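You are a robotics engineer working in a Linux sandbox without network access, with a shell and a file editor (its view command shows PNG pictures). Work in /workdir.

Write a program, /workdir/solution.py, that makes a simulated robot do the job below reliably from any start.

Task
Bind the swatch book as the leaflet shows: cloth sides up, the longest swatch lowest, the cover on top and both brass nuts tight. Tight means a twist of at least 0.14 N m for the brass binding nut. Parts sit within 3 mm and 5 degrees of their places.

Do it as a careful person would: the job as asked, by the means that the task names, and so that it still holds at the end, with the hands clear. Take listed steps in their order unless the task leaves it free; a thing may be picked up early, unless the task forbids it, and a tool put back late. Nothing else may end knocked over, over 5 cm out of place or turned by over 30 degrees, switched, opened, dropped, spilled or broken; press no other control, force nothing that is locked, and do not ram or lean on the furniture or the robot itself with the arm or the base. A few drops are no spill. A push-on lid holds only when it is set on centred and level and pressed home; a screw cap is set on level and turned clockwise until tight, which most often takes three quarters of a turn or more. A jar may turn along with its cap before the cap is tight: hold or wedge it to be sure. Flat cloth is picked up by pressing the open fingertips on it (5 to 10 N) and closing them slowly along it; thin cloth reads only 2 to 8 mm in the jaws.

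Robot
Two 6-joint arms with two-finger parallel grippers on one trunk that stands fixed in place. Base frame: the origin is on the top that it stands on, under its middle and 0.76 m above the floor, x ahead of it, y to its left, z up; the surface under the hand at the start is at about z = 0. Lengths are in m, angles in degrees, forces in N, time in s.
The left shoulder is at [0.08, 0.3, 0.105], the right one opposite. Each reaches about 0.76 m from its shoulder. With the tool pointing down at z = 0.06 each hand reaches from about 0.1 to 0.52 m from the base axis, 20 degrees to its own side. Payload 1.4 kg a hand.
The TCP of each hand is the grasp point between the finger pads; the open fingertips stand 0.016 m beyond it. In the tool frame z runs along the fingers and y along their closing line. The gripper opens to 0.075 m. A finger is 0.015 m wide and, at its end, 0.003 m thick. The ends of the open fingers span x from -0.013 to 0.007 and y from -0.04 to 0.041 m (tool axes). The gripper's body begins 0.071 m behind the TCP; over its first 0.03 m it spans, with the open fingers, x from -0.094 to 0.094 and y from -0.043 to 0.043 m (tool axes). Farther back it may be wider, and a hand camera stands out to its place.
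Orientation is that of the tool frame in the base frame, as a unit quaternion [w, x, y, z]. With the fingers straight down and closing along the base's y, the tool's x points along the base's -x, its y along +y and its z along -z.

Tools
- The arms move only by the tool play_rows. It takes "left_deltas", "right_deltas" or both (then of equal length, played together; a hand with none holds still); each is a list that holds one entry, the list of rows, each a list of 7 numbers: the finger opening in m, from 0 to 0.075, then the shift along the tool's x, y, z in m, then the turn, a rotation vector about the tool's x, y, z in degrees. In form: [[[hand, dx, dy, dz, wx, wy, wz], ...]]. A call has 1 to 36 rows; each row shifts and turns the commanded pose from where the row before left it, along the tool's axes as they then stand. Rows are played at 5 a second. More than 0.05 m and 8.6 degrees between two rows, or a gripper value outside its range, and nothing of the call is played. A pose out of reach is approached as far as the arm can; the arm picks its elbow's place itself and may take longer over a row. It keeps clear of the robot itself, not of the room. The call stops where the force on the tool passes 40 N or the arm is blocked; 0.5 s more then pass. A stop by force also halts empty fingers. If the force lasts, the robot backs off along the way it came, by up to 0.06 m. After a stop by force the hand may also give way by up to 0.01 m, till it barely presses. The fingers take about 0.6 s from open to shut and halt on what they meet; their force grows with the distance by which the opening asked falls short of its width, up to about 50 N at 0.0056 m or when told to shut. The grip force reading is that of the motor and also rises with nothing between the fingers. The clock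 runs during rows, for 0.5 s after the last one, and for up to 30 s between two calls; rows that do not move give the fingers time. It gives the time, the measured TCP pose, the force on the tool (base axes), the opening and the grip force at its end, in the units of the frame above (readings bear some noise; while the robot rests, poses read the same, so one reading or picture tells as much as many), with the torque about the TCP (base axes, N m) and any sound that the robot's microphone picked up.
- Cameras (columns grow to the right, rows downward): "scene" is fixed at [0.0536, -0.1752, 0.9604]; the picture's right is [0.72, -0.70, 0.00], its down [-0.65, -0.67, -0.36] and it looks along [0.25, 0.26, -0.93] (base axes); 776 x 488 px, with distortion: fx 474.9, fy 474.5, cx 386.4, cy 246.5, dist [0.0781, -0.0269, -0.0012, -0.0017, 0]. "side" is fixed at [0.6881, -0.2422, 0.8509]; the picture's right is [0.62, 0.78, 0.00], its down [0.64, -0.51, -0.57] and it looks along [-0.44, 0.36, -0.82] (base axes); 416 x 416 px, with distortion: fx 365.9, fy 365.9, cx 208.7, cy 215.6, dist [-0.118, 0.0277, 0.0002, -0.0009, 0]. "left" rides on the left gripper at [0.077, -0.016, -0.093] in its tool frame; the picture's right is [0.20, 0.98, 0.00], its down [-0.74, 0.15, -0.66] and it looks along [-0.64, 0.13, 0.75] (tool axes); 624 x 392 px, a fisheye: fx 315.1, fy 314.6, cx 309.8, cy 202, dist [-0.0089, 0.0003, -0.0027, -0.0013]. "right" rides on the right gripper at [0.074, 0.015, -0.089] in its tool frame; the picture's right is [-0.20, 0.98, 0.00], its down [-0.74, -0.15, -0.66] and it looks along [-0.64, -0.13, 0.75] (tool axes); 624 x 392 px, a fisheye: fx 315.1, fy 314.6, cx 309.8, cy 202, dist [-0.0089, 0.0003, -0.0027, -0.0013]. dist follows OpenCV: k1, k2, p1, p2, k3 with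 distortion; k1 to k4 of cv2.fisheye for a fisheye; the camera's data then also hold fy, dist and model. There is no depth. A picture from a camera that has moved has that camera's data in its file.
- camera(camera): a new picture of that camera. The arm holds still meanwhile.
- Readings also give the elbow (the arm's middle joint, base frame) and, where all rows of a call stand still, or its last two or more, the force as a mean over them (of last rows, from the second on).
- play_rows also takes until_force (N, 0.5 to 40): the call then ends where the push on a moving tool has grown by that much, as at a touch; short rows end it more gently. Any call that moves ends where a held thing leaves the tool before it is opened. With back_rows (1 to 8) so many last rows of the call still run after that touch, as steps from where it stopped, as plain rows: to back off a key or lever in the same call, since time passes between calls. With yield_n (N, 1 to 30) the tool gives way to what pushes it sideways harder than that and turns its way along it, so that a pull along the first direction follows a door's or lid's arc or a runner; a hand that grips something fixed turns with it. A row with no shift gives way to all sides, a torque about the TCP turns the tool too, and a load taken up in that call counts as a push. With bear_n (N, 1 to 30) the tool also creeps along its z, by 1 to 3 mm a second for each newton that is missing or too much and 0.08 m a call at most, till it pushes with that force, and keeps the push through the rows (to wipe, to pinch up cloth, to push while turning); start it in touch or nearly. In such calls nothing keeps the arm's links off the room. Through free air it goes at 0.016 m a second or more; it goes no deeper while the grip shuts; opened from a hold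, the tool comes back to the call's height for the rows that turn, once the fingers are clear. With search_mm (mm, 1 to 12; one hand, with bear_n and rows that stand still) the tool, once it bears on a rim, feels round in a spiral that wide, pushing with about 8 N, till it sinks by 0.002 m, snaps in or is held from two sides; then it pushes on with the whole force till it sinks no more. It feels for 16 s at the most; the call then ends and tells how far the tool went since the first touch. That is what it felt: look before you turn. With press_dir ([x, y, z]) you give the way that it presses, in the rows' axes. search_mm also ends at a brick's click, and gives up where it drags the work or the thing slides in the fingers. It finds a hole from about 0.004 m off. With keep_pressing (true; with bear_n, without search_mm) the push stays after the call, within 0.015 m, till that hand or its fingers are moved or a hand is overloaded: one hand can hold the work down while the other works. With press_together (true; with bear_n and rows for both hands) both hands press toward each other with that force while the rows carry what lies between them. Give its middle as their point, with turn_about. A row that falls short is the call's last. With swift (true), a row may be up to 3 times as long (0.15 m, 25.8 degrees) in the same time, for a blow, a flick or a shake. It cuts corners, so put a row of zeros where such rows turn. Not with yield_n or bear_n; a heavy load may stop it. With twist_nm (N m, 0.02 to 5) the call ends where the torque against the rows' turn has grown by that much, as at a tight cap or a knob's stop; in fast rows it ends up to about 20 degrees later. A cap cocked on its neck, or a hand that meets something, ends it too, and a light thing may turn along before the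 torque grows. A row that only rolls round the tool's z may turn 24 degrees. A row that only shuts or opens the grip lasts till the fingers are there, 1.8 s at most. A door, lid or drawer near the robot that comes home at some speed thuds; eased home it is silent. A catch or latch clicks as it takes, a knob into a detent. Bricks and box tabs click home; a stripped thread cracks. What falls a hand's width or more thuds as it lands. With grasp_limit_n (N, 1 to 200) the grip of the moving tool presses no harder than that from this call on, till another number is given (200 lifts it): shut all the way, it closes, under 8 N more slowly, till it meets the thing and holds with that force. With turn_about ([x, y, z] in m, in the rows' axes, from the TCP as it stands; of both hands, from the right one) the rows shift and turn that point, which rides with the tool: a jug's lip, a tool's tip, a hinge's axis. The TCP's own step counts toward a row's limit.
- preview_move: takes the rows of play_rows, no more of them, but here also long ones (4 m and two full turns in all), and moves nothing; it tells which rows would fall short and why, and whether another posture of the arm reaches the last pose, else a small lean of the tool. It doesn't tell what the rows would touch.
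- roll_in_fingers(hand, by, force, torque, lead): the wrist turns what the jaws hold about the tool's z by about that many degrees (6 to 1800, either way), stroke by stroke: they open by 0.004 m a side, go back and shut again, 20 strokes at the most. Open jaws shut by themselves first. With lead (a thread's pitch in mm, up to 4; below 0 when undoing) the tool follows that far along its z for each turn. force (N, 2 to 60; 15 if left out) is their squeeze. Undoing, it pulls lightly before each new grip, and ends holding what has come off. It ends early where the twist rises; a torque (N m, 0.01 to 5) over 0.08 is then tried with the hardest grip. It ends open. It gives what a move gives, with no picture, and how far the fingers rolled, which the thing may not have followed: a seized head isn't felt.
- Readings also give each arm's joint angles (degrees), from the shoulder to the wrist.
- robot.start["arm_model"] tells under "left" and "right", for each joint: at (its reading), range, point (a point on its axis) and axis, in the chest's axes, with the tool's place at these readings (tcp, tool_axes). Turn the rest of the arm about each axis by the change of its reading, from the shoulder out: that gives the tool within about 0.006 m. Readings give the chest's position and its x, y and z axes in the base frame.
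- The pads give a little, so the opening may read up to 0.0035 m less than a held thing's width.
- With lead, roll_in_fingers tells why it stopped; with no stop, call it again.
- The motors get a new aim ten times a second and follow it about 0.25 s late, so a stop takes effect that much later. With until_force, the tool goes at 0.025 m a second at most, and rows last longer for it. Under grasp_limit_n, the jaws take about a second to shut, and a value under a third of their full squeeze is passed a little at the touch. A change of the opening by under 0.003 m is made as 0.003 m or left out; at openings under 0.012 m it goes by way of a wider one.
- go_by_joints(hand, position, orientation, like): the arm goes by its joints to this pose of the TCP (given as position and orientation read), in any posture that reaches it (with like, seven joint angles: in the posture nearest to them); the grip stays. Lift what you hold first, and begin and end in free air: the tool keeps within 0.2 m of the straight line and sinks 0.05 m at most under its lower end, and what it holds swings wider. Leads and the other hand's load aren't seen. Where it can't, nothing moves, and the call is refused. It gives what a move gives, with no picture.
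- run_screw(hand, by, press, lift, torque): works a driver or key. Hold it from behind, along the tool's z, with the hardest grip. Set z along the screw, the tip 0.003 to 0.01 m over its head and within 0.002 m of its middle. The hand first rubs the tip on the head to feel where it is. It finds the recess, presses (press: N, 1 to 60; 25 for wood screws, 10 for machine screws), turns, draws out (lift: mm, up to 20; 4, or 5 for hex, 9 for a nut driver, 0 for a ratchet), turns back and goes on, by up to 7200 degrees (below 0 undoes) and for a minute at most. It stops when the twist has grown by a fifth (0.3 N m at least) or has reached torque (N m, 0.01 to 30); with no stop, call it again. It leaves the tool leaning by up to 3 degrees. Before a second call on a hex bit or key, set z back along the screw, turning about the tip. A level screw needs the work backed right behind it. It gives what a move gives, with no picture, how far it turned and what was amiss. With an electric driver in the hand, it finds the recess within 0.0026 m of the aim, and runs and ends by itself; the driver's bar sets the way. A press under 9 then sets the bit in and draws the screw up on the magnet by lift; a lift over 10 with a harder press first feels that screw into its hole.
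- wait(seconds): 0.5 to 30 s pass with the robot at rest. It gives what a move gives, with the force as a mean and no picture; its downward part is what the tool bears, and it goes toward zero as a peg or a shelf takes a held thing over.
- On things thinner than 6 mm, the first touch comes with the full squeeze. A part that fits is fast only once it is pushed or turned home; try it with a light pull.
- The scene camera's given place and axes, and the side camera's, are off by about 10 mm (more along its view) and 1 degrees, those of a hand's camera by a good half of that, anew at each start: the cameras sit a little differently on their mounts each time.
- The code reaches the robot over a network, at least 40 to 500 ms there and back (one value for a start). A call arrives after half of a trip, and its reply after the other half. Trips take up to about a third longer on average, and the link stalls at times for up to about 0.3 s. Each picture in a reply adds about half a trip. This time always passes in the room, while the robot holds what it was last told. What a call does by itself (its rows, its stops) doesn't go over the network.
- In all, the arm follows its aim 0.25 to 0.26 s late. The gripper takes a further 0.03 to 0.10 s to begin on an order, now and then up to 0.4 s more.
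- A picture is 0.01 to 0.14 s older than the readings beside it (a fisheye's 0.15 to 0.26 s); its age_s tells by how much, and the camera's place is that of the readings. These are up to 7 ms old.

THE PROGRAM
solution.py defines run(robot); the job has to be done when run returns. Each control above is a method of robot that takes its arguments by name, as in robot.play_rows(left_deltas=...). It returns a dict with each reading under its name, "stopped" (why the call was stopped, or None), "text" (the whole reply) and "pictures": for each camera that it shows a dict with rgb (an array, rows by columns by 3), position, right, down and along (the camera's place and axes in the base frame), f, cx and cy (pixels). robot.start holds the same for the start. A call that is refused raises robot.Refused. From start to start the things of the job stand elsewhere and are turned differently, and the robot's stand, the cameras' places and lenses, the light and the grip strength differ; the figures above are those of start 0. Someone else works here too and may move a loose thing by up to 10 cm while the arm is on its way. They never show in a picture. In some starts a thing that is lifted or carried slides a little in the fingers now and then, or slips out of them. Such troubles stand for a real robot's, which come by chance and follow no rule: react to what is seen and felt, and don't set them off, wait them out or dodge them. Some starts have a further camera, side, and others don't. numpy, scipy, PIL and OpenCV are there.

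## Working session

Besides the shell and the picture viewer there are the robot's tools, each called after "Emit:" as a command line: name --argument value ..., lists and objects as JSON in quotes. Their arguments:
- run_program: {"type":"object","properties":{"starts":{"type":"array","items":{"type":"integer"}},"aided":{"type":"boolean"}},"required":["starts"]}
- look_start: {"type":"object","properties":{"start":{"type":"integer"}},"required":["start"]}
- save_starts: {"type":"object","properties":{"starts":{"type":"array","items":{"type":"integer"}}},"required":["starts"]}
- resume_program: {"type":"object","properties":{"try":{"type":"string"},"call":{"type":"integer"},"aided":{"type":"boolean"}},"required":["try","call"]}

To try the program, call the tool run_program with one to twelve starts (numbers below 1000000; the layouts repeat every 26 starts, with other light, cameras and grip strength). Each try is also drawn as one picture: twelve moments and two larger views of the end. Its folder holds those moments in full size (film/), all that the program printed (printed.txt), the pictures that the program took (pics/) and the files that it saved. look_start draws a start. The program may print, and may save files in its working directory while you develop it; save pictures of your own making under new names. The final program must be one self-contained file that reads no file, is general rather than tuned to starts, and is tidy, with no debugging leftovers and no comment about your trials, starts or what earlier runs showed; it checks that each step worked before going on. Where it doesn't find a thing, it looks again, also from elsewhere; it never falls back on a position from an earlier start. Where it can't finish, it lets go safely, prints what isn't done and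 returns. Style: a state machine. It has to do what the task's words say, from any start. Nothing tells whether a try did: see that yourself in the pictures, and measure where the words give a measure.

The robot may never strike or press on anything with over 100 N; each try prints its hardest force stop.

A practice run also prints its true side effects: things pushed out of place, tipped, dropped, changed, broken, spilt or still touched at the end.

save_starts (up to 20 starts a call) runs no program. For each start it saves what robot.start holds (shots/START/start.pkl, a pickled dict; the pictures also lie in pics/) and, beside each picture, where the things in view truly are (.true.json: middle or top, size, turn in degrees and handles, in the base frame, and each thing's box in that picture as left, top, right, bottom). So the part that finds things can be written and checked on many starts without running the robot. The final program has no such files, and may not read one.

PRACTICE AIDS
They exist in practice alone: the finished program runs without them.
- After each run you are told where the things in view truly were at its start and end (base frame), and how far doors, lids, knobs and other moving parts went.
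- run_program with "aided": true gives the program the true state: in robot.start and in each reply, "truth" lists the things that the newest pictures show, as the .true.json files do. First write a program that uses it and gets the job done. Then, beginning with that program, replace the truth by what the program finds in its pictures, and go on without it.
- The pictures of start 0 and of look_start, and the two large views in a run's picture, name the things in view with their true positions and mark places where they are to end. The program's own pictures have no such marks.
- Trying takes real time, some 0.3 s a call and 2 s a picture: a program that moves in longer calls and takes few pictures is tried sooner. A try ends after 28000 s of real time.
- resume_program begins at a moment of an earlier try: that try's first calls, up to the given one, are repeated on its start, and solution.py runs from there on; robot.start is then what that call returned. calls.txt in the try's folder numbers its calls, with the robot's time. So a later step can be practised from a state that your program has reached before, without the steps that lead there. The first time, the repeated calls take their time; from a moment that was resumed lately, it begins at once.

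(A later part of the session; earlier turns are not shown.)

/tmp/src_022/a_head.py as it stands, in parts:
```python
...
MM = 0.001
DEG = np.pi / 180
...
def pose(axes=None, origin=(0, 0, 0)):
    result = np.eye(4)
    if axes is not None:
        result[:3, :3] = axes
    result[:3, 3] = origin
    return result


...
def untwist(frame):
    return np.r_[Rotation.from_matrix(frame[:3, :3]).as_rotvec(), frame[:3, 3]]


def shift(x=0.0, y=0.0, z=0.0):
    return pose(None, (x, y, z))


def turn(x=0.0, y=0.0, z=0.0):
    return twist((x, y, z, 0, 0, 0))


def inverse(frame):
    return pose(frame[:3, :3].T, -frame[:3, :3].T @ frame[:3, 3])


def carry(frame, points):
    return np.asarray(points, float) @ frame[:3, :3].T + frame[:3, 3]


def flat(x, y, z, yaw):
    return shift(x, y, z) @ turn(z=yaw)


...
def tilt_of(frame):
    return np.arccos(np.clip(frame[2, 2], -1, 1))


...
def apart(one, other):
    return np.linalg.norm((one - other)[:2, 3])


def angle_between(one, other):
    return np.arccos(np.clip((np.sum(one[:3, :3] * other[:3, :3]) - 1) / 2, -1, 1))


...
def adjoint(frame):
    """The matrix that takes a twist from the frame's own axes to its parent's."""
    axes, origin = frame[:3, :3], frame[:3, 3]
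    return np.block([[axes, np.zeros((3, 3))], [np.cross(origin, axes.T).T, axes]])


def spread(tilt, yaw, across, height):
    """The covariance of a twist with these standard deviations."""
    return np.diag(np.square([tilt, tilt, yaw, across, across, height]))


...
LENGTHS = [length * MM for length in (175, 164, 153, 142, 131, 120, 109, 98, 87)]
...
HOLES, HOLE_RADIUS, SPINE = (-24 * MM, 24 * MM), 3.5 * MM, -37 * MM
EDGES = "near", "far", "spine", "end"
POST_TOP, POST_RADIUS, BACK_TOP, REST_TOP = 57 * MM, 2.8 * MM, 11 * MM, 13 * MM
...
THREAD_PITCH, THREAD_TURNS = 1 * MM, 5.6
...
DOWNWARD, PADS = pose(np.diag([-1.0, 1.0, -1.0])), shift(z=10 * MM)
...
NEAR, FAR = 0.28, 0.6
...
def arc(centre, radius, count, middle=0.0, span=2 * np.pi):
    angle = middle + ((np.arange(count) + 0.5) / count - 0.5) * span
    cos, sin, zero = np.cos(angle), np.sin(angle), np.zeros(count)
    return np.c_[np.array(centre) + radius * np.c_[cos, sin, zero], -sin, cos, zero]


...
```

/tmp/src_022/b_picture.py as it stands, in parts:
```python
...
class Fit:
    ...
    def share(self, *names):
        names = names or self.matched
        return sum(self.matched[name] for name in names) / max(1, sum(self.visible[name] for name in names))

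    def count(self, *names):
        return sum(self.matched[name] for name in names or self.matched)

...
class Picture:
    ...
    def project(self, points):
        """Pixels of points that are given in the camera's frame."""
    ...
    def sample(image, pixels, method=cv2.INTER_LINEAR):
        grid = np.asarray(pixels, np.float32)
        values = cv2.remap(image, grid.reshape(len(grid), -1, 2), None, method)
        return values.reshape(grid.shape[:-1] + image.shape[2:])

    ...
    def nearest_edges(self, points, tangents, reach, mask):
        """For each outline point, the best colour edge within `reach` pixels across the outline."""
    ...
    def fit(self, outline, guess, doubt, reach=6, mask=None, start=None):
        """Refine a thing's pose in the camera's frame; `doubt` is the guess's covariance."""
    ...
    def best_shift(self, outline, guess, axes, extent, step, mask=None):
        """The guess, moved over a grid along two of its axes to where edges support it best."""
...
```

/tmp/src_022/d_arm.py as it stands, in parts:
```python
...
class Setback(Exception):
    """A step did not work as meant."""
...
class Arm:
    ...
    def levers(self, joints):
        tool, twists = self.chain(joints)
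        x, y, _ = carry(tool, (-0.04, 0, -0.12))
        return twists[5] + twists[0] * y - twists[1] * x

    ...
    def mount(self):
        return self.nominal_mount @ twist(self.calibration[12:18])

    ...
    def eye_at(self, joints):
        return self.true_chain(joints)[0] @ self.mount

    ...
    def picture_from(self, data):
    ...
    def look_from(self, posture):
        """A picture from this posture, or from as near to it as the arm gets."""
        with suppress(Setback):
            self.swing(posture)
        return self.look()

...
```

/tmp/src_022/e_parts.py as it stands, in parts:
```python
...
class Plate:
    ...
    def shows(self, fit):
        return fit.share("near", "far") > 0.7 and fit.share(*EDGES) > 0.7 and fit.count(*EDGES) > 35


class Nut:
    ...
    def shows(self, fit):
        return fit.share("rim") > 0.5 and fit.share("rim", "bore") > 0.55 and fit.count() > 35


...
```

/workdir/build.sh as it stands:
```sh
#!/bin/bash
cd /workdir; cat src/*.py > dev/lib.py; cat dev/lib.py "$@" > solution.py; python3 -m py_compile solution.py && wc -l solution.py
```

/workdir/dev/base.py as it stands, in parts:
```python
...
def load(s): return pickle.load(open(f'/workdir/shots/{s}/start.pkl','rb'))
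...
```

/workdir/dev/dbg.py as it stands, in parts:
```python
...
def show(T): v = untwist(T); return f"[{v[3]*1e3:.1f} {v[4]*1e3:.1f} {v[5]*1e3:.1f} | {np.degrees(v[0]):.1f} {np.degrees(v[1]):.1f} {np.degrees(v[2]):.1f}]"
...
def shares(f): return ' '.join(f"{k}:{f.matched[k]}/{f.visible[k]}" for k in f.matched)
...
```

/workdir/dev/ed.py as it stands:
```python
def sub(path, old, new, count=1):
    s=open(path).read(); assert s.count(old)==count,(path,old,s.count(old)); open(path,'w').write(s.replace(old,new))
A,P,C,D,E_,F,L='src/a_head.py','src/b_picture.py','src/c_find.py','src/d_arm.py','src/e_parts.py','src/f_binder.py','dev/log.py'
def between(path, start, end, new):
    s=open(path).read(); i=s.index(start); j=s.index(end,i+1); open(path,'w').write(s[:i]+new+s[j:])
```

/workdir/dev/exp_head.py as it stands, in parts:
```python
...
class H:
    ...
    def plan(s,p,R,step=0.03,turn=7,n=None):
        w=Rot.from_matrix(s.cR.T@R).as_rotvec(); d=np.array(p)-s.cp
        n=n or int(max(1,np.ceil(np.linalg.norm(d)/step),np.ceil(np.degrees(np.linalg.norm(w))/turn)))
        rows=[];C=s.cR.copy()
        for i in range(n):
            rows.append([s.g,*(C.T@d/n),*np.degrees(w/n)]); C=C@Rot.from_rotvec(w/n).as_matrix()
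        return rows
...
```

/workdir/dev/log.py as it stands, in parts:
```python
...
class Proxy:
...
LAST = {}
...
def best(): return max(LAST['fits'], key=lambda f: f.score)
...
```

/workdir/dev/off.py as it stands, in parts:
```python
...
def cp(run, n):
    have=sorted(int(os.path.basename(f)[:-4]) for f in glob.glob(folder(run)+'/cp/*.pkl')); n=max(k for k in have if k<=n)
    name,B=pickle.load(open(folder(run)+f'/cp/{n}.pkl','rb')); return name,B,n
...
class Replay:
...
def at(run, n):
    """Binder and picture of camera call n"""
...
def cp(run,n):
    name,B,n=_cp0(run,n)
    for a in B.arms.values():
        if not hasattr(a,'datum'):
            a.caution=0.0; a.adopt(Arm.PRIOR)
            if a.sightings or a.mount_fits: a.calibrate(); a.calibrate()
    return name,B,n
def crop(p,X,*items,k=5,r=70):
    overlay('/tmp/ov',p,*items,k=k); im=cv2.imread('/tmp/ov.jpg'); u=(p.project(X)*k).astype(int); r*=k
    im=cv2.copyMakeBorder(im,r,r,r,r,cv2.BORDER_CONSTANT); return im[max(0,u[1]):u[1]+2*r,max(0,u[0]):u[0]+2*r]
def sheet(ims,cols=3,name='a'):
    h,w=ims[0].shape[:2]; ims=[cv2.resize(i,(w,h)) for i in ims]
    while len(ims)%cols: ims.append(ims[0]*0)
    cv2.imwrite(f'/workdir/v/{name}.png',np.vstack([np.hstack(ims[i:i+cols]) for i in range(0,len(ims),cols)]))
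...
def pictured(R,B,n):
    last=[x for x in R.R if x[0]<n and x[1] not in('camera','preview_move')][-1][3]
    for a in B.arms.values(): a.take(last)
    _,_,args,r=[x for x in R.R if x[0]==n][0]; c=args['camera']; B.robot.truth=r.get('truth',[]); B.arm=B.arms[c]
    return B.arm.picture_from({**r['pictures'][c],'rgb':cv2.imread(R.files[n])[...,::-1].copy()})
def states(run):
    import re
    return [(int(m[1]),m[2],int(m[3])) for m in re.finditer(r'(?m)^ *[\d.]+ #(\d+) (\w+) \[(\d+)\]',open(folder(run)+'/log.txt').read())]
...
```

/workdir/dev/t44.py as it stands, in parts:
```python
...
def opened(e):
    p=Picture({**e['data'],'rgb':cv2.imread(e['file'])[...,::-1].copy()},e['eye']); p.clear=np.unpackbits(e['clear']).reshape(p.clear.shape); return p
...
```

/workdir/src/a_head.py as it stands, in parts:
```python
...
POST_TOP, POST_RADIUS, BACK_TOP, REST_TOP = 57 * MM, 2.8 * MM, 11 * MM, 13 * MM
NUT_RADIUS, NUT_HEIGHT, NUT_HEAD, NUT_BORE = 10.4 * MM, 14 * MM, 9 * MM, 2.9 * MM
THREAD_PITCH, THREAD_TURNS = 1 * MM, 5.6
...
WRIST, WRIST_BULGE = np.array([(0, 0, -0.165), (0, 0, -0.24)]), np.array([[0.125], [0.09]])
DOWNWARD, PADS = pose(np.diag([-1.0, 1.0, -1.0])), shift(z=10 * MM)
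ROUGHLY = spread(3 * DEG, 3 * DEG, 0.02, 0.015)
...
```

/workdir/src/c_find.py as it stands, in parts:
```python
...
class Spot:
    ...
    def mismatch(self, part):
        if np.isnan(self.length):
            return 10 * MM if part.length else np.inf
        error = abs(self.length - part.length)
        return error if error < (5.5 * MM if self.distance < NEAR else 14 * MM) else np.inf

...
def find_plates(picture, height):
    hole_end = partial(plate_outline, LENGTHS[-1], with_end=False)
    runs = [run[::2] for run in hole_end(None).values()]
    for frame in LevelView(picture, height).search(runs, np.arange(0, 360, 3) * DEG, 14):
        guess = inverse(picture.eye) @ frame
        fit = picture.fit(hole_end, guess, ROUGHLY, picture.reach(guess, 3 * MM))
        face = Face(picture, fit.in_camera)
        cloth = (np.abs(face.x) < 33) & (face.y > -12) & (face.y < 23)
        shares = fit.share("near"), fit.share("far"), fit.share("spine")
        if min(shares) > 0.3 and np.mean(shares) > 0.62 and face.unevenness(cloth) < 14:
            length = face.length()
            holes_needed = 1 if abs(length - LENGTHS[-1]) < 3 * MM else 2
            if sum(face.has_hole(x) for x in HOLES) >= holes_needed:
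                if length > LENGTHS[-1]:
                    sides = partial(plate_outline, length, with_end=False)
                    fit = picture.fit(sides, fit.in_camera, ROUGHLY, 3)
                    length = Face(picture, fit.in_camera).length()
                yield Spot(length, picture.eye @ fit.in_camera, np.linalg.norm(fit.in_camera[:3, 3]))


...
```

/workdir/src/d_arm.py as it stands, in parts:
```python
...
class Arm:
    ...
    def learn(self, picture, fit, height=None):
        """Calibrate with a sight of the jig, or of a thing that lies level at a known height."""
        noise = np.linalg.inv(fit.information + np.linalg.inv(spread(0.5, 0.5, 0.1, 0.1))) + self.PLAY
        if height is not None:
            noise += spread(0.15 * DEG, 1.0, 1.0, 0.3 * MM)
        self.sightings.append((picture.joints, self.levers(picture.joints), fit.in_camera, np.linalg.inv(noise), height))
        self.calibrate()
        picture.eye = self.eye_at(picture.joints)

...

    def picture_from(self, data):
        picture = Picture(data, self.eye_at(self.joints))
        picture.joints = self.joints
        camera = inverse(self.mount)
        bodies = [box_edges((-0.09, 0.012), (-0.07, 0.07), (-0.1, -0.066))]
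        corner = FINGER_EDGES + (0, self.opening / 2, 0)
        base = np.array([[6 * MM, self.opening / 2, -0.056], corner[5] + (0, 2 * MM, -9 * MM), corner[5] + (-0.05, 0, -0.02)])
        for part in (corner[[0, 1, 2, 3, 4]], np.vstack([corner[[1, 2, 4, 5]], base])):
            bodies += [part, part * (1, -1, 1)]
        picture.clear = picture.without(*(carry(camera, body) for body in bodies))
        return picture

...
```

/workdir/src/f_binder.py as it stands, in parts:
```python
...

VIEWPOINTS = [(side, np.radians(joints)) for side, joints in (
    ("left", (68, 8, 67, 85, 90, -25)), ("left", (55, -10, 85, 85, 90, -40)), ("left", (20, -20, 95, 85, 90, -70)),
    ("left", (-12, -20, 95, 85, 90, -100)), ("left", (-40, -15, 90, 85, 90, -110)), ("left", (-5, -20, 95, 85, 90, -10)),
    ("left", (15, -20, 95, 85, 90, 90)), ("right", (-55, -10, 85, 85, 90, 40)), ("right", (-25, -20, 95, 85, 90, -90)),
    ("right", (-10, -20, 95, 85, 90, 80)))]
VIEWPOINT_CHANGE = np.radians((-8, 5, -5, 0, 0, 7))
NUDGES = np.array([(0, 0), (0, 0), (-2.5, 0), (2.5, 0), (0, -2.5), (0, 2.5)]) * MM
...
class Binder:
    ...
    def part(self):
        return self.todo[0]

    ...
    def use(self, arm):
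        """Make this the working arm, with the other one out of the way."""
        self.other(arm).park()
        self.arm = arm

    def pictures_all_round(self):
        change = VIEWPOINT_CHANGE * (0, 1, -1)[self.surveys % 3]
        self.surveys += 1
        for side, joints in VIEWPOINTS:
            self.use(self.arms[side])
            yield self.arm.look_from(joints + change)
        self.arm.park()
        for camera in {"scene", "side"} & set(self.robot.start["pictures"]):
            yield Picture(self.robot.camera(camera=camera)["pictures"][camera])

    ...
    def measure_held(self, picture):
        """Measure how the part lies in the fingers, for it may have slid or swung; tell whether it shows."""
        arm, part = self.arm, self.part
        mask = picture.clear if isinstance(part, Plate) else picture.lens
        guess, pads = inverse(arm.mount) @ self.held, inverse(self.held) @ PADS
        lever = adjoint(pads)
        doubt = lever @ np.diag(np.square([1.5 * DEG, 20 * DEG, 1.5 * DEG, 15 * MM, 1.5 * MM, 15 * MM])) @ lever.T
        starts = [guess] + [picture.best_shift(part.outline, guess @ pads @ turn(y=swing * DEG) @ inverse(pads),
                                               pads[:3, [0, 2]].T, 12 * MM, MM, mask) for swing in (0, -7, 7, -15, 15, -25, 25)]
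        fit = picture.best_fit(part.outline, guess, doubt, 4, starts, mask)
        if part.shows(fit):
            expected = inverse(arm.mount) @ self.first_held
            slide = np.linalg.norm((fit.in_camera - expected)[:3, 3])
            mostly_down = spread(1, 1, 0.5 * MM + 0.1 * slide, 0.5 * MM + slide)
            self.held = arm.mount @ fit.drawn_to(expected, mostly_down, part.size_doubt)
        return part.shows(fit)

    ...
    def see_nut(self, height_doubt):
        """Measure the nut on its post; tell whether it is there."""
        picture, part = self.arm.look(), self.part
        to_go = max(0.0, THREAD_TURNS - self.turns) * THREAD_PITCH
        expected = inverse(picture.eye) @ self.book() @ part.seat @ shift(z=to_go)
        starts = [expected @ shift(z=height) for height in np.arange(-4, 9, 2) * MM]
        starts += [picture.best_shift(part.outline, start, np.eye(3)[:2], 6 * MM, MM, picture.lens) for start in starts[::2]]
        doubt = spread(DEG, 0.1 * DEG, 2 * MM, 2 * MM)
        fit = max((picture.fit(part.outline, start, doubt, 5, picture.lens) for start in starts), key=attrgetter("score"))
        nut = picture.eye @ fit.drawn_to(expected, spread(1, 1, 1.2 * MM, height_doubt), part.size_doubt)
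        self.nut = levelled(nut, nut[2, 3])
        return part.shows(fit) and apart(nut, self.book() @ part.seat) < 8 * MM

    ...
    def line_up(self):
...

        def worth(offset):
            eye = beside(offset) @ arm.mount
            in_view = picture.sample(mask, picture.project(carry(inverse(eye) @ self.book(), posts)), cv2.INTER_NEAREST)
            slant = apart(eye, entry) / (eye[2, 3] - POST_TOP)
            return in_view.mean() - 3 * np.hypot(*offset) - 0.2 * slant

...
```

```bash
cd /workdir && python3 - <<'E'
exec(open('/workdir/dev/ed.py').read())
sub(C,"                if length > LENGTHS[-1]:\n","                if length > LENGTHS[-1] and np.linalg.norm(guess[:3, 3]) < NEAR:\n")
sub(E_,'''        return fit.share("near", "far") > 0.7 and fit.share(*EDGES) > 0.7 and fit.count(*EDGES) > 35
''','''        return (fit.count(*EDGES) > 35 and fit.share(*EDGES) > 0.7
                and max(fit.share("near", "far"), fit.share("hole 0", "hole 1")) > 0.7)
''')
E
cat > /tmp/t.py <<'E'
exec(open('/workdir/dev/off.py').read())
for n in (379,381):
    B,p=at('020_start80',n)
    B.measure_held(p)
    for f in LAST['fits']: print(round(f.score,1), show(B.plan.grip@B.arm.mount@f.in_camera), shares(f))
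    if n==379: fits=list(LAST['fits']); ims=[crop(p,fits[0].in_camera[:3,3],*it,k=8,r=45) for it in ([],[(nut_outline,best().in_camera)],[(nut_outline,fits[0].in_camera)])]
sheet(ims)
E
python3 /tmp/t.py | cut -c1-200
```

```text
    held  [0.4 0.5 -4.7 | 0.1 -19.0 -0.0] at [197.4 161.7 21.5 | 27.5 -3.5 164.0] rim:40/48 bore:2/20 wall:18/22 op 19.2 TRUE(440 -11 80 yaw 2 tilt 0) TRUE(279 236 54 yaw -22 tilt 0)
38.5 [-0.1 0.1 -2.0 | 0.0 3.0 -0.0] rim:38/48 bore:1/20 wall:17/22
37.1 [-0.2 0.1 -1.9 | 0.0 2.9 -0.0] rim:37/48 bore:1/20 wall:16/22
41.8 [1.1 1.0 -7.2 | 0.5 -13.0 -0.1] rim:36/48 bore:3/20 wall:20/22
38.1 [-0.2 0.1 -1.8 | 0.1 3.1 -0.0] rim:36/48 bore:2/20 wall:17/22
42.3 [0.6 0.6 -5.6 | 0.1 -19.0 -0.0] rim:40/48 bore:2/20 wall:18/22
38.8 [-0.2 0.1 -1.9 | 0.2 3.0 -0.0] rim:37/48 bore:2/20 wall:17/22
41.9 [0.6 0.7 -5.9 | 0.0 -20.3 -0.0] rim:36/48 bore:5/20 wall:18/22
37.3 [-0.1 0.1 -1.9 | 0.1 3.0 -0.0] rim:38/48 bore:1/20 wall:15/22
    held  [0.6 0.8 -6.4 | 0.5 -22.2 0.0] at [197.5 162.0 27.9 | 32.2 -3.6 163.4] rim:39/48 bore:5/20 wall:20/22 op 19.2 TRUE(440 -12 89 yaw 2 tilt 0) TRUE(279 236 54 yaw -22 tilt 0)
41.9 [0.4 0.6 -5.6 | 0.1 -20.0 -0.0] rim:39/48 bore:4/20 wall:18/22
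41.9 [0.4 0.6 -5.6 | 0.1 -20.0 -0.0] rim:39/48 bore:4/20 wall:18/22
43.9 [0.8 0.9 -6.8 | 0.5 -22.2 0.0] rim:39/48 bore:5/20 wall:20/22
40.5 [0.8 0.8 -6.4 | 0.2 -16.3 -0.0] rim:41/48 bore:2/20 wall:17/22
41.5 [0.7 0.9 -6.9 | 0.5 -22.3 0.0] rim:34/48 bore:6/20 wall:20/22
40.9 [1.0 1.0 -7.1 | 0.8 -13.1 0.1] rim:37/48 bore:2/20 wall:21/22
42.0 [0.8 0.9 -7.0 | 0.5 -22.4 0.0] rim:36/48 bore:5/20 wall:20/22
37.0 [-0.1 0.1 -2.1 | -0.1 3.0 -0.1] rim:38/48 bore:1/20 wall:17/22
```

View /workdir/v/a.png

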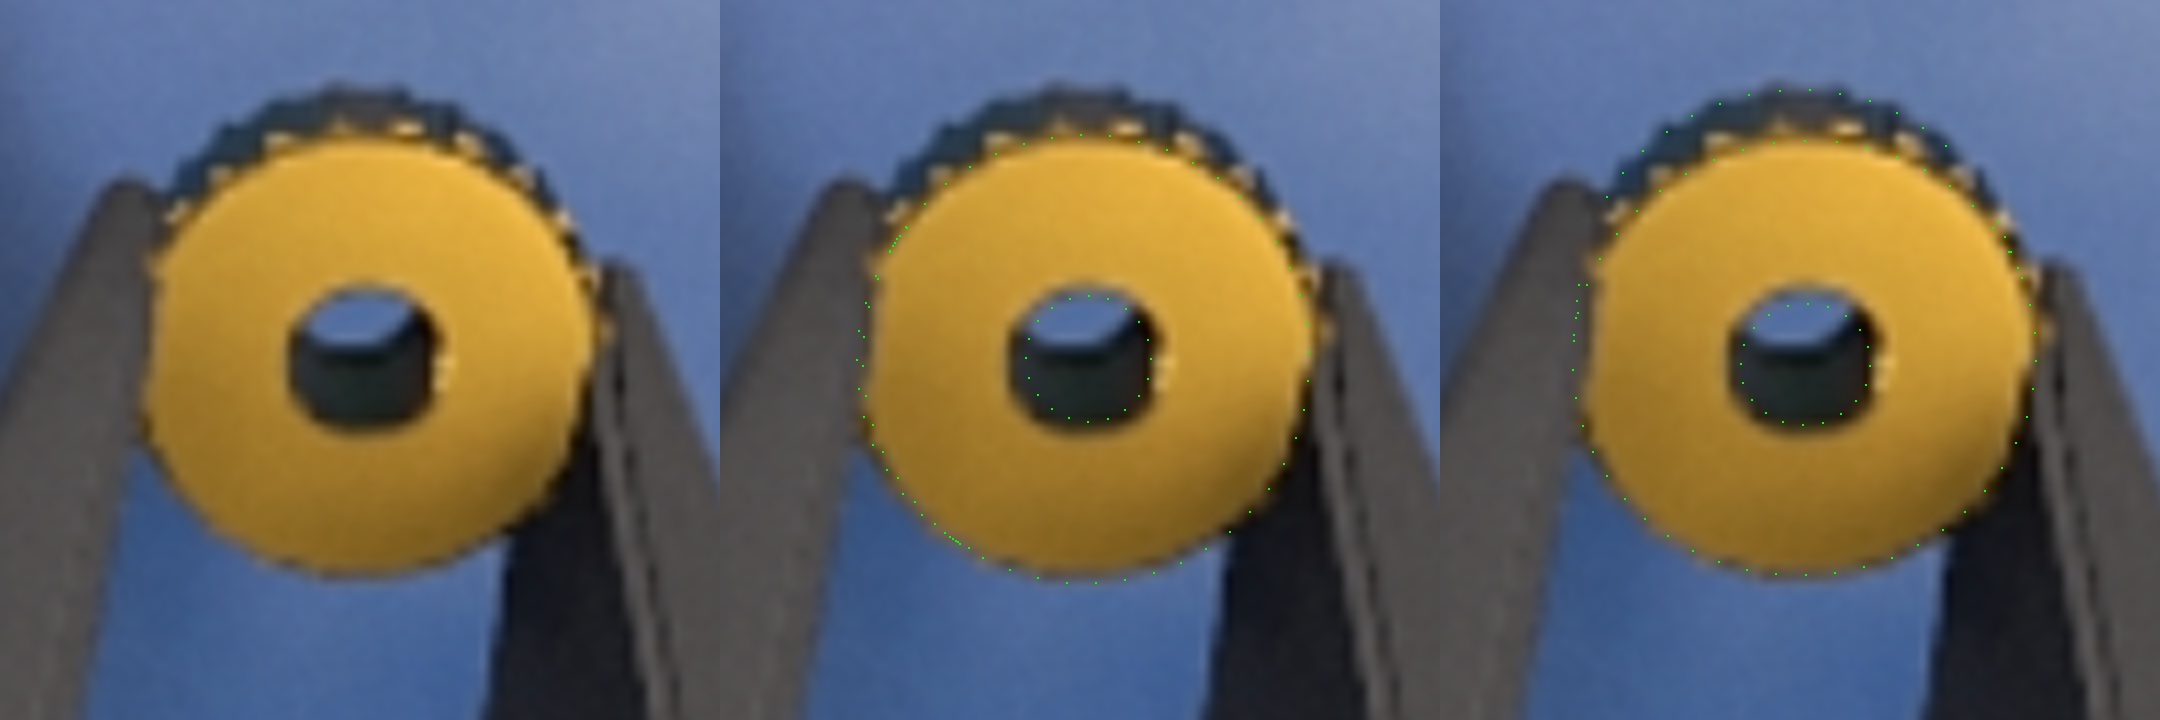

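```bash
cd /workdir && cat > dev/t46.py <<'E'
"""bank of near nut pictures"""
exec(open('/workdir/dev/off.py').read())
out=[]
for d in sorted(glob.glob('runs/019_*')+glob.glob('runs/020_*')):
    run=os.path.basename(d); R=Replay(run); S=states(run)
    for (n0,name,k),(n1,_,_) in zip(S,S[1:]):
        if k<9 or name not in ('line_up','thread','wind_back','check_nut','grasp','approach'): continue
        try: _,B,_=cp(run,n0)
        except Exception as e: continue
        B.robot=Proxy(R,n0)
        for x in R.R:
            if n0<x[0]<=n1 and x[1]=='camera' and x[2]['camera'] in B.arms:
                p=pictured(R,B,x[0]); a=B.arm
                if name in('line_up','thread'): guess=inverse(a.mount)@B.held
                elif name in('grasp','approach'): guess=inverse(p.eye)@B.plan.frame
                else: guess=inverse(p.eye)@B.nut
                out.append(dict(run=run,n=x[0],state=name,k=k,file=R.files[x[0]],data={**p.data,'rgb':None},eye=p.eye,clear=np.packbits(p.clear),truth=[t for t in B.robot.truth if 'binding nut' in t['name']],guess=guess,mount=a.mount,grip=B.plan.grip,first=B.first_held))
pickle.dump(out,open('/tmp/nutbank.pkl','wb')); print(len(out))
E
python3 dev/t46.py | tail -3
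cat > dev/t47.py <<'E'
exec(open('/workdir/dev/t44.py').read().split("if __name__")[0])
bank=pickle.load(open('/tmp/nutbank.pkl','rb'))
import collections
res=collections.defaultdict(list)
for e in bank[::4]:
    p=opened(e); g=p.best_shift(nut_outline,e['guess'],np.eye(3)[:2],6*MM,MM,p.lens); f=p.fit(nut_outline,g,spread(DEG,DEG,4*MM,2*MM),4,p.lens)
    if f.share('rim')<.6: continue
    # radial profile of the bore edge
    pts=arc((0,0,0),3.2*MM,24); ed,across,met,vis,st=p.nearest_edges(carry(f.in_camera,pts[:,:3]),pts[:,3:]@f.in_camera[:3,:3].T,3,p.lens)
    u=p.project(carry(f.in_camera,pts[:,:3])); u2=p.project(carry(f.in_camera,pts[:,:3]*(4.2/3.2)))
    r=3.2+np.sum((ed-u)*across,1)/np.sum((u2-u)*across,1)
    res[e['state']].append((np.median(r[met]),np.linalg.norm(f.in_camera[:3,3]),f.share('bore')))
for k,v in res.items(): v=np.array(v); print(k,len(v),np.percentile(v[:,0],[5,25,50,75,95]),v[:,1].mean().round(3),v[:,2].mean().round(2))
E
python3 dev/t47.py | tail
```

```text
873
approach 6 [2.74 2.89 3.06 3.13 3.15] 0.185 0.98
thread 34 [2.9  2.99 3.06 3.12 3.27] 0.129 0.76
wind_back 76 [2.94 3.05 3.12 3.18 3.29] 0.127 0.71
line_up 24 [3.04 3.12 3.18 3.24 3.38] 0.128 0.65
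grasp 11 [2.92 2.96 3.   3.09 3.25] 0.139 0.79
check_nut 9 [2.93 3.04 3.05 3.15 3.21] 0.128 0.77
```

```bash
cd /workdir && cat > dev/t48.py <<'E'
exec(open('/workdir/dev/t44.py').read().split("if __name__")[0])
bank=[e for e in pickle.load(open('/tmp/nutbank.pkl','rb')) if e['state']=='line_up']
NUT_BORE=float(sys.argv[1])*MM
def one(e):
    p=opened(e); guess=e['guess']; held=e['mount']@guess; pads=inverse(held)@PADS; lever=adjoint(pads)
    doubt = lever @ np.diag(np.square([1.5 * DEG, 20 * DEG, 1.5 * DEG, 15 * MM, 1.5 * MM, 15 * MM])) @ lever.T
    starts = [guess] + [p.best_shift(nut_outline, guess @ pads @ turn(y=swing * DEG) @ inverse(pads),pads[:3, [0, 2]].T, 12 * MM, MM, p.lens) for swing in (0, -7, 7, -15, 15, -25, 25)]
    fits=[p.fit(nut_outline,guess,doubt,4,p.lens,s) for s in starts]
    t=max(e['truth'],key=lambda t:t['centre'][2])
    return e['run'],e['n'],t['tilt'],[(f.score,np.degrees(untwist(inverse(guess)@f.in_camera)[1]),np.degrees(tilt_of(p.eye@f.in_camera))) for f in fits]
with Pool(2) as P: res=P.map(one,bank,4)
err=[]
for run,n,t,F in res:
    b=max(F); near=max([f for f in F if abs(f[1])<7],default=(0,0,0)); err.append(abs(b[2]-t))
    if abs(b[1])>6 or t>5: print(run,n,'true',t,'best',np.round(b,1),'near',np.round(near,1))
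print(len(res),np.percentile(err,[50,90,99]))
m=[max([f[0] for f in F if abs(f[1])>10],default=0)/max([f[0] for f in F if abs(f[1])<7],default=1) for _,_,t,F in res if t<5]; print(np.sort(m)[-12:])
E
for b in 2.9 3.15; do python3 dev/t48.py $b | tail -14; done
```

```text
020_start80 379 true 0 best [ 42.3 -19.   19.1] near [38.8  3.   2.9]
020_start95 327 true 6 best [34.2 -1.   6.7] near [34.2 -1.   6.7]
93 [1.48 2.85 6.03]
[0.8  0.82 0.82 0.83 0.84 0.85 0.88 0.89 0.9  0.9  0.94 1.09]
020_start80 379 true 0 best [ 49.5 -19.3  19.4] near [45.   2.9  2.8]
020_start95 327 true 6 best [35.  -0.9  6.7] near [35.  -0.9  6.7]
93 [1.49 3.38 5.98]
[0.77 0.77 0.78 0.78 0.79 0.81 0.82 0.83 0.84 0.85 0.85 1.1 ]
```

```bash
cd /workdir && python3 - <<'E'
exec(open('/workdir/dev/ed.py').read())
sub(A,"10.4 * MM, 14 * MM, 9 * MM, 2.9 * MM","10.4 * MM, 14 * MM, 9 * MM, 3.1 * MM")
between(F,"        starts = [guess] + [picture.best_shift(part.outline, guess @ pads @ turn(y=swing * DEG)","        if part.shows(fit):",'''        swung = [guess @ pads @ turn(y=swing * DEG) @ inverse(pads) for swing in (0, -7, 7, -15, 15, -25, 25)]
        starts = [picture.best_shift(part.outline, start, pads[:3, [0, 2]].T, 12 * MM, MM, mask) for start in swung]
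        fit = max((picture.fit(part.outline, guess, doubt, 4, mask, start) for start in [guess] + starts),
                  key=lambda fit: fit.score * (1 - 0.45 * angle_between(fit.in_camera, guess)))
''')
E
./build.sh; awk 'length>120{print FILENAME":"FNR": "length}' src/*.py | wc -l; cat dev/mock.py | head -60
```

```text
1685 solution.py
14
"""control-flow smoke test: ideal arm, vision that agrees with every guess"""
import sys, random; sys.path.insert(0,'/workdir/dev')
exec(open('/workdir/dev/off.py').read())
from base import load, truth
s=int(sys.argv[1]); fail=float(sys.argv[2]) if len(sys.argv)>2 else 0; random.seed(int(sys.argv[3]) if len(sys.argv)>3 else 0)
class Mock:
    class Refused(Exception): pass
    def __init__(m): m.start=load(s); m.r={k:v for k,v in m.start.items() if k!='pictures'}; m.r.update(stopped=None,text=''); m.calls=0
    def play_rows(m,**k):
        side='left' if 'left_deltas' in k else 'right'; rows=k[side+'_deltas'][0]; a=m.B.arms[side]; T=a.command; q=a.joints
        assert 1<=len(rows)<=36
        for r in rows:
            lim=3 if k.get('swift') else 1
            assert np.linalg.norm(r[1:4])<=.05*lim and np.linalg.norm(r[4:])<=8.6*lim and 0<=r[0]<=.075,(r,k.keys())
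            T=T@twist(np.r_[np.radians(r[4:]),r[1:4]]); q=a.solve(T,q,a.chain)[0]
        x,y,z,w=Rotation.from_matrix(T[:3,:3]).as_quat(); j=np.zeros(7); j[a.JOINTS]=np.degrees(q)
        m.r={**m.r,side+'_position':T[:3,3],side+'_orientation':[w,x,y,z],side+'_joint angles':j,side+'_opening':rows[-1][0] or m.B.part.width,'t':m.r['t']+.2*len(rows)+.8,
             "stopped":"torque" if 'twist_nm' in k and m.B.turns>5.3 else 'force' if random.random()<fail else None}
        return m.r
    def camera(m,camera): return {**m.r,'pictures':{camera:m.start['pictures'][camera]}}
    def preview_move(m,**k): return {**m.r,"text":"ok"}
def fit(p,outline,guess,doubt,reach=6,mask=None,start=None):
    runs=outline(inverse(guess)[:3,3]); ok=random.random()>fail*8
    f=Fit(guess,np.eye(6),{k:len(v)*ok for k,v in runs.items()},{k:len(v) for k,v in runs.items()},1.); LAST.setdefault('fits',[]).append(f); return f
Picture.fit=fit; Picture.best_shift=lambda p,o,g,*a:g
T=truth(s); SP=[]
for x in T:
    if 'canvas swatch' in x['name'] or 'book cover' in x['name']: SP.append((x['size'][0],flat(*x['centre'][:2],.017,x['yaw']*DEG)@shift(-x['size'][0]/2-SPINE)))
    if 'binding nut' in x['name']: SP.append((0.,flat(*x['centre'][:2],.014,0)))
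def finder(nut):
    def f(p,h):
        for l,fr in SP:
            if (l==0)==nut: yield Spot(l,fr,.2)
    return f
find_plates,find_nuts=finder(False),finder(True); Plate.find,Nut.find=staticmethod(find_plates),staticmethod(find_nuts)
JIG=flat(.28,.06+JIG_MIDDLE,0,-90*DEG)
find_jig=lambda p: Fit(inverse(p.eye)@JIG,np.eye(6),{},{},1.)
_g=Binder.grasp
def grasp(B):
    SP[:]=[x for x in SP if apart(x[1],B.plan.frame)>.01]; return _g(B)
Binder.grasp=grasp
_l=Binder.lower_and_let_go
def low(B,place,floor):
    if floor<.005: SP.append((B.part.length,place))
    return _l(B,place,floor)
Binder.lower_and_let_go=low
Face.cloth_end=lambda f,*a: m.B.part.length+SPINE
m=Mock(); B=m.B=Binder(Proxy(m)); B.run(); print('END',B.robot.t,B.robot.n,len(B.todo))
```

```bash
cd /workdir && awk 'length>120{print FILENAME":"FNR": "$0}' src/*.py; python3 -m pyflakes dev/lib.py 2>&1 | head; python3 - <<'E'
import re,collections
s=open('/workdir/dev/lib.py').read()
c=collections.Counter(re.findall(r'[A-Za-z_]\w*',s))
names=set(re.findall(r'def (\w+)',s))|set(re.findall(r'\b([A-Z][A-Z_]{2,})\b',s))|set(re.findall(r'self\.(\w+)',s))
print([n for n in names if c[n]<2])
E
```

```text
src/a_head.py:226:     xs, ys = (np.linspace(low, high, int((high - low) / (8 * MM)) + 2) for low, high in (x_range, (-half_width, half_width)))
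src/b_picture.py:155:         contrast = np.linalg.norm(self.sample(soft, pixels + 1.5 * across) - self.sample(soft, pixels - 1.5 * across), axis=2)
src/c_find.py:72:         return min(np.percentile(np.linalg.norm(colours - smooth, axis=1), 80) for smooth in (np.median(colours, axis=0), shading))
src/d_arm.py:147:         self.sightings.append((picture.joints, self.levers(picture.joints), fit.in_camera, np.linalg.inv(noise), height))
src/d_arm.py:198:         base = np.array([[6 * MM, self.opening / 2, -0.056], corner[5] + (0, 2 * MM, -9 * MM), corner[5] + (-0.05, 0, -0.02)])
src/f_binder.py:7:     ("left", (-12, -20, 95, 85, 90, -100)), ("left", (-40, -15, 90, 85, 90, -110)), ("left", (-5, -20, 95, 85, 90, -10)),
src/f_binder.py:155:         starts += [picture.best_shift(part.outline, start, np.eye(3)[:2], 6 * MM, MM, picture.lens) for start in starts[::2]]
src/f_binder.py:157:         fit = max((picture.fit(part.outline, start, doubt, 5, picture.lens) for start in starts), key=attrgetter("score"))
src/f_binder.py:190:         if not arm.jig_sights or tilt_of(held @ DOWNWARD) > 26 * DEG or abs(inverse(held)[0, 3] - part.middle) > 22 * MM:
src/f_binder.py:318:         spot = min((spot for spot in seen if spot.mismatch(part) < 6 * MM), key=lambda spot: apart(spot.frame, plan.frame), default=None)
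src/f_binder.py:399:         posts = np.array([(HOLES[post] + x, y, z) for post in part.posts for x, y in ((-5 * MM, 0), (5 * MM, 0), (0, -5 * MM), (0, 5 * MM))
src/f_binder.py:466:         """Whether the plate shows at its place, with its cloth ending where it should; pressing adds to the evidence."""
src/f_binder.py:468:         starts = [guess] + [picture.best_shift(part.outline, guess @ turn(z=yaw * DEG), np.eye(3)[:2], 1.5 * MM, 0.5 * MM)
src/f_binder.py:519:         tools = [self.nut @ flat(0, 0, -0.5 * MM - THREAD_PITCH * angle / (2 * np.pi), -angle) @ inverse(held) for angle in angles]
python3.13: No module named pyflakes
['INTER_LINEAR', 'INTER_CUBIC', 'TCP']
```

```bash
cd /workdir && python3 - <<'E'
exec(open('/workdir/dev/ed.py').read())
sub(A,'''    xs, ys = (np.linspace(low, high, int((high - low) / (8 * MM)) + 2) for low, high in (x_range, (-half_width, half_width)))
''','''    xs, ys = (np.linspace(low, high, int((high - low) / (8 * MM)) + 2)
              for low, high in (x_range, (-half_width, half_width)))
''')
sub(P,'''        contrast = np.linalg.norm(self.sample(soft, pixels + 1.5 * across) - self.sample(soft, pixels - 1.5 * across), axis=2)
''','''        one_side, other_side = (self.sample(soft, pixels + side * across) for side in (1.5, -1.5))
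        contrast = np.linalg.norm(one_side - other_side, axis=2)
''')
sub(C,'''        return min(np.percentile(np.linalg.norm(colours - smooth, axis=1), 80) for smooth in (np.median(colours, axis=0), shading))
''','''        return min(np.percentile(np.linalg.norm(colours - smooth, axis=1), 80)
                   for smooth in (np.median(colours, axis=0), shading))
''')
sub(D,'''        self.sightings.append((picture.joints, self.levers(picture.joints), fit.in_camera, np.linalg.inv(noise), height))
''','''        joints = picture.joints
        self.sightings.append((joints, self.levers(joints), fit.in_camera, np.linalg.inv(noise), height))
''')
sub(D,"picture.eye = self.eye_at(picture.joints)","picture.eye = self.eye_at(joints)")
sub(D,'''        base = np.array([[6 * MM, self.opening / 2, -0.056], corner[5] + (0, 2 * MM, -9 * MM), corner[5] + (-0.05, 0, -0.02)])
''','''        base = np.vstack([(6 * MM, self.opening / 2, -0.056), corner[5] + [(0, 2 * MM, -9 * MM), (-0.05, 0, -0.02)]])
''')
sub(D,'''    def picture_from(self, data):
''','''    def picture_from(self, data):
        """A picture of the hand's camera, with the hand itself masked out."""
''')
between(F,"VIEWPOINTS = [","VIEWPOINT_CHANGE",'''VIEWPOINTS = {"left": np.radians([(68, 8, 67, 85, 90, -25), (55, -10, 85, 85, 90, -40), (20, -20, 95, 85, 90, -70),
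                                  (-12, -20, 95, 85, 90, -100), (-40, -15, 90, 85, 90, -110),
                                  (-5, -20, 95, 85, 90, -10), (15, -20, 95, 85, 90, 90)]),
              "right": np.radians([(-55, -10, 85, 85, 90, 40), (-25, -20, 95, 85, 90, -90), (-10, -20, 95, 85, 90, 80)])}
''')
sub(F,'''              "right": np.radians([(-55, -10, 85, 85, 90, 40), (-25, -20, 95, 85, 90, -90), (-10, -20, 95, 85, 90, 80)])}
''','''              "right": np.radians([(-55, -10, 85, 85, 90, 40), (-25, -20, 95, 85, 90, -90),
                                   (-10, -20, 95, 85, 90, 80)])}
''')
sub(F,'''        for side, joints in VIEWPOINTS:
            self.use(self.arms[side])
            yield self.arm.look_from(joints + change)
''','''        for side, postures in VIEWPOINTS.items():
            self.use(self.arms[side])
            yield from map(self.arm.look_from, postures + change)
''')
between(F,"        starts += [picture.best_shift(part.outline, start, np.eye(3)[:2], 6 * MM","        nut = picture.eye @ fit.drawn_to",'''        starts += [picture.best_shift(part.outline, start, LEVEL, 6 * MM, MM, picture.lens) for start in starts[::2]]
        doubt = spread(DEG, 0.1 * DEG, 2 * MM, 2 * MM)
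        fits = [picture.fit(part.outline, start, doubt, 5, picture.lens) for start in starts]
        fit = max(fits, key=attrgetter("score"))
''')
s=open(F).read().replace("np.eye(3)[:2]","LEVEL"); open(F,'w').write(s)
sub(A,"DOWNWARD, PADS = pose(np.diag([-1.0, 1.0, -1.0])), shift(z=10 * MM)","DOWNWARD, PADS, LEVEL = pose(np.diag([-1.0, 1.0, -1.0])), shift(z=10 * MM), np.eye(3)[:2]")
sub(F,'''        if not arm.jig_sights or tilt_of(held @ DOWNWARD) > 26 * DEG or abs(inverse(held)[0, 3] - part.middle) > 22 * MM:
''','''        off_middle = abs(inverse(held)[0, 3] - part.middle)
        if not arm.jig_sights or tilt_of(held @ DOWNWARD) > 26 * DEG or off_middle > 22 * MM:
''')
sub(F,'''        spot = min((spot for spot in seen if spot.mismatch(part) < 6 * MM), key=lambda spot: apart(spot.frame, plan.frame), default=None)
        if spot is None:
            raise Setback("it is not where it was seen")
''','''        alike = [spot for spot in seen if spot.mismatch(part) < 6 * MM]
        if not alike:
            raise Setback("it is not where it was seen")
        spot = min(alike, key=lambda spot: apart(spot.frame, plan.frame))
''')
between(F,"        posts = np.array([(HOLES[post] + x, y, z)","\n        def worth",'''        around = np.array([(-5, 0), (5, 0), (0, -5), (0, 5)]) * MM
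        posts = np.array([(HOLES[post] + x, y, POST_TOP - depth)
                          for post, (x, y), depth in product(part.posts, around, (10 * MM, 0))])
''')
sub(F,'"""Whether the plate shows at its place, with its cloth ending where it should; pressing adds to the evidence."""','"""Whether the plate shows at its place, with its cloth ending where it should; a press adds to the proof."""')
sub(F,'''        tools = [self.nut @ flat(0, 0, -0.5 * MM - THREAD_PITCH * angle / (2 * np.pi), -angle) @ inverse(held) for angle in angles]
''','''        tools = [self.nut @ flat(0, 0, -0.5 * MM - THREAD_PITCH * angle / (2 * np.pi), -angle) @ inverse(held)
                 for angle in angles]
''')
E
./build.sh; awk 'length>120{print FILENAME":"FNR": "$0}' src/*.py; for l in 0 18 12; do python3 dev/mock.py $l | tail -1; done; python3 dev/mock.py 4 0.01 3 | grep -c SETBACK;  python3 dev/mock.py 9 0.02 5 | tail -3 | cut -c1-200
```

```text
1695 solution.py
END 707.7999999999998 391 0
END 725.9999999999994 412 0
END 730.3999999999999 397 0
12
 460.6 #234 finish [1] right
Not done: the swatch of 164 mm, the swatch of 153 mm, the swatch of 142 mm, the swatch of 131 mm, the swatch of 120 mm, the swatch of 109 mm, the swatch of 98 mm, the cover, the first nut, the second 
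END 462.80000000000115 236 10
```

```bash
cd /workdir && rm -rf /tmp/src_023 && cp -r src /tmp/src_023 && ./build.sh dev/dbg.py dev/log.py && df -h /workdir | tail -1
```

```text
1802 solution.py
/dev/vda        252G  6.7G   75G   9% /
```

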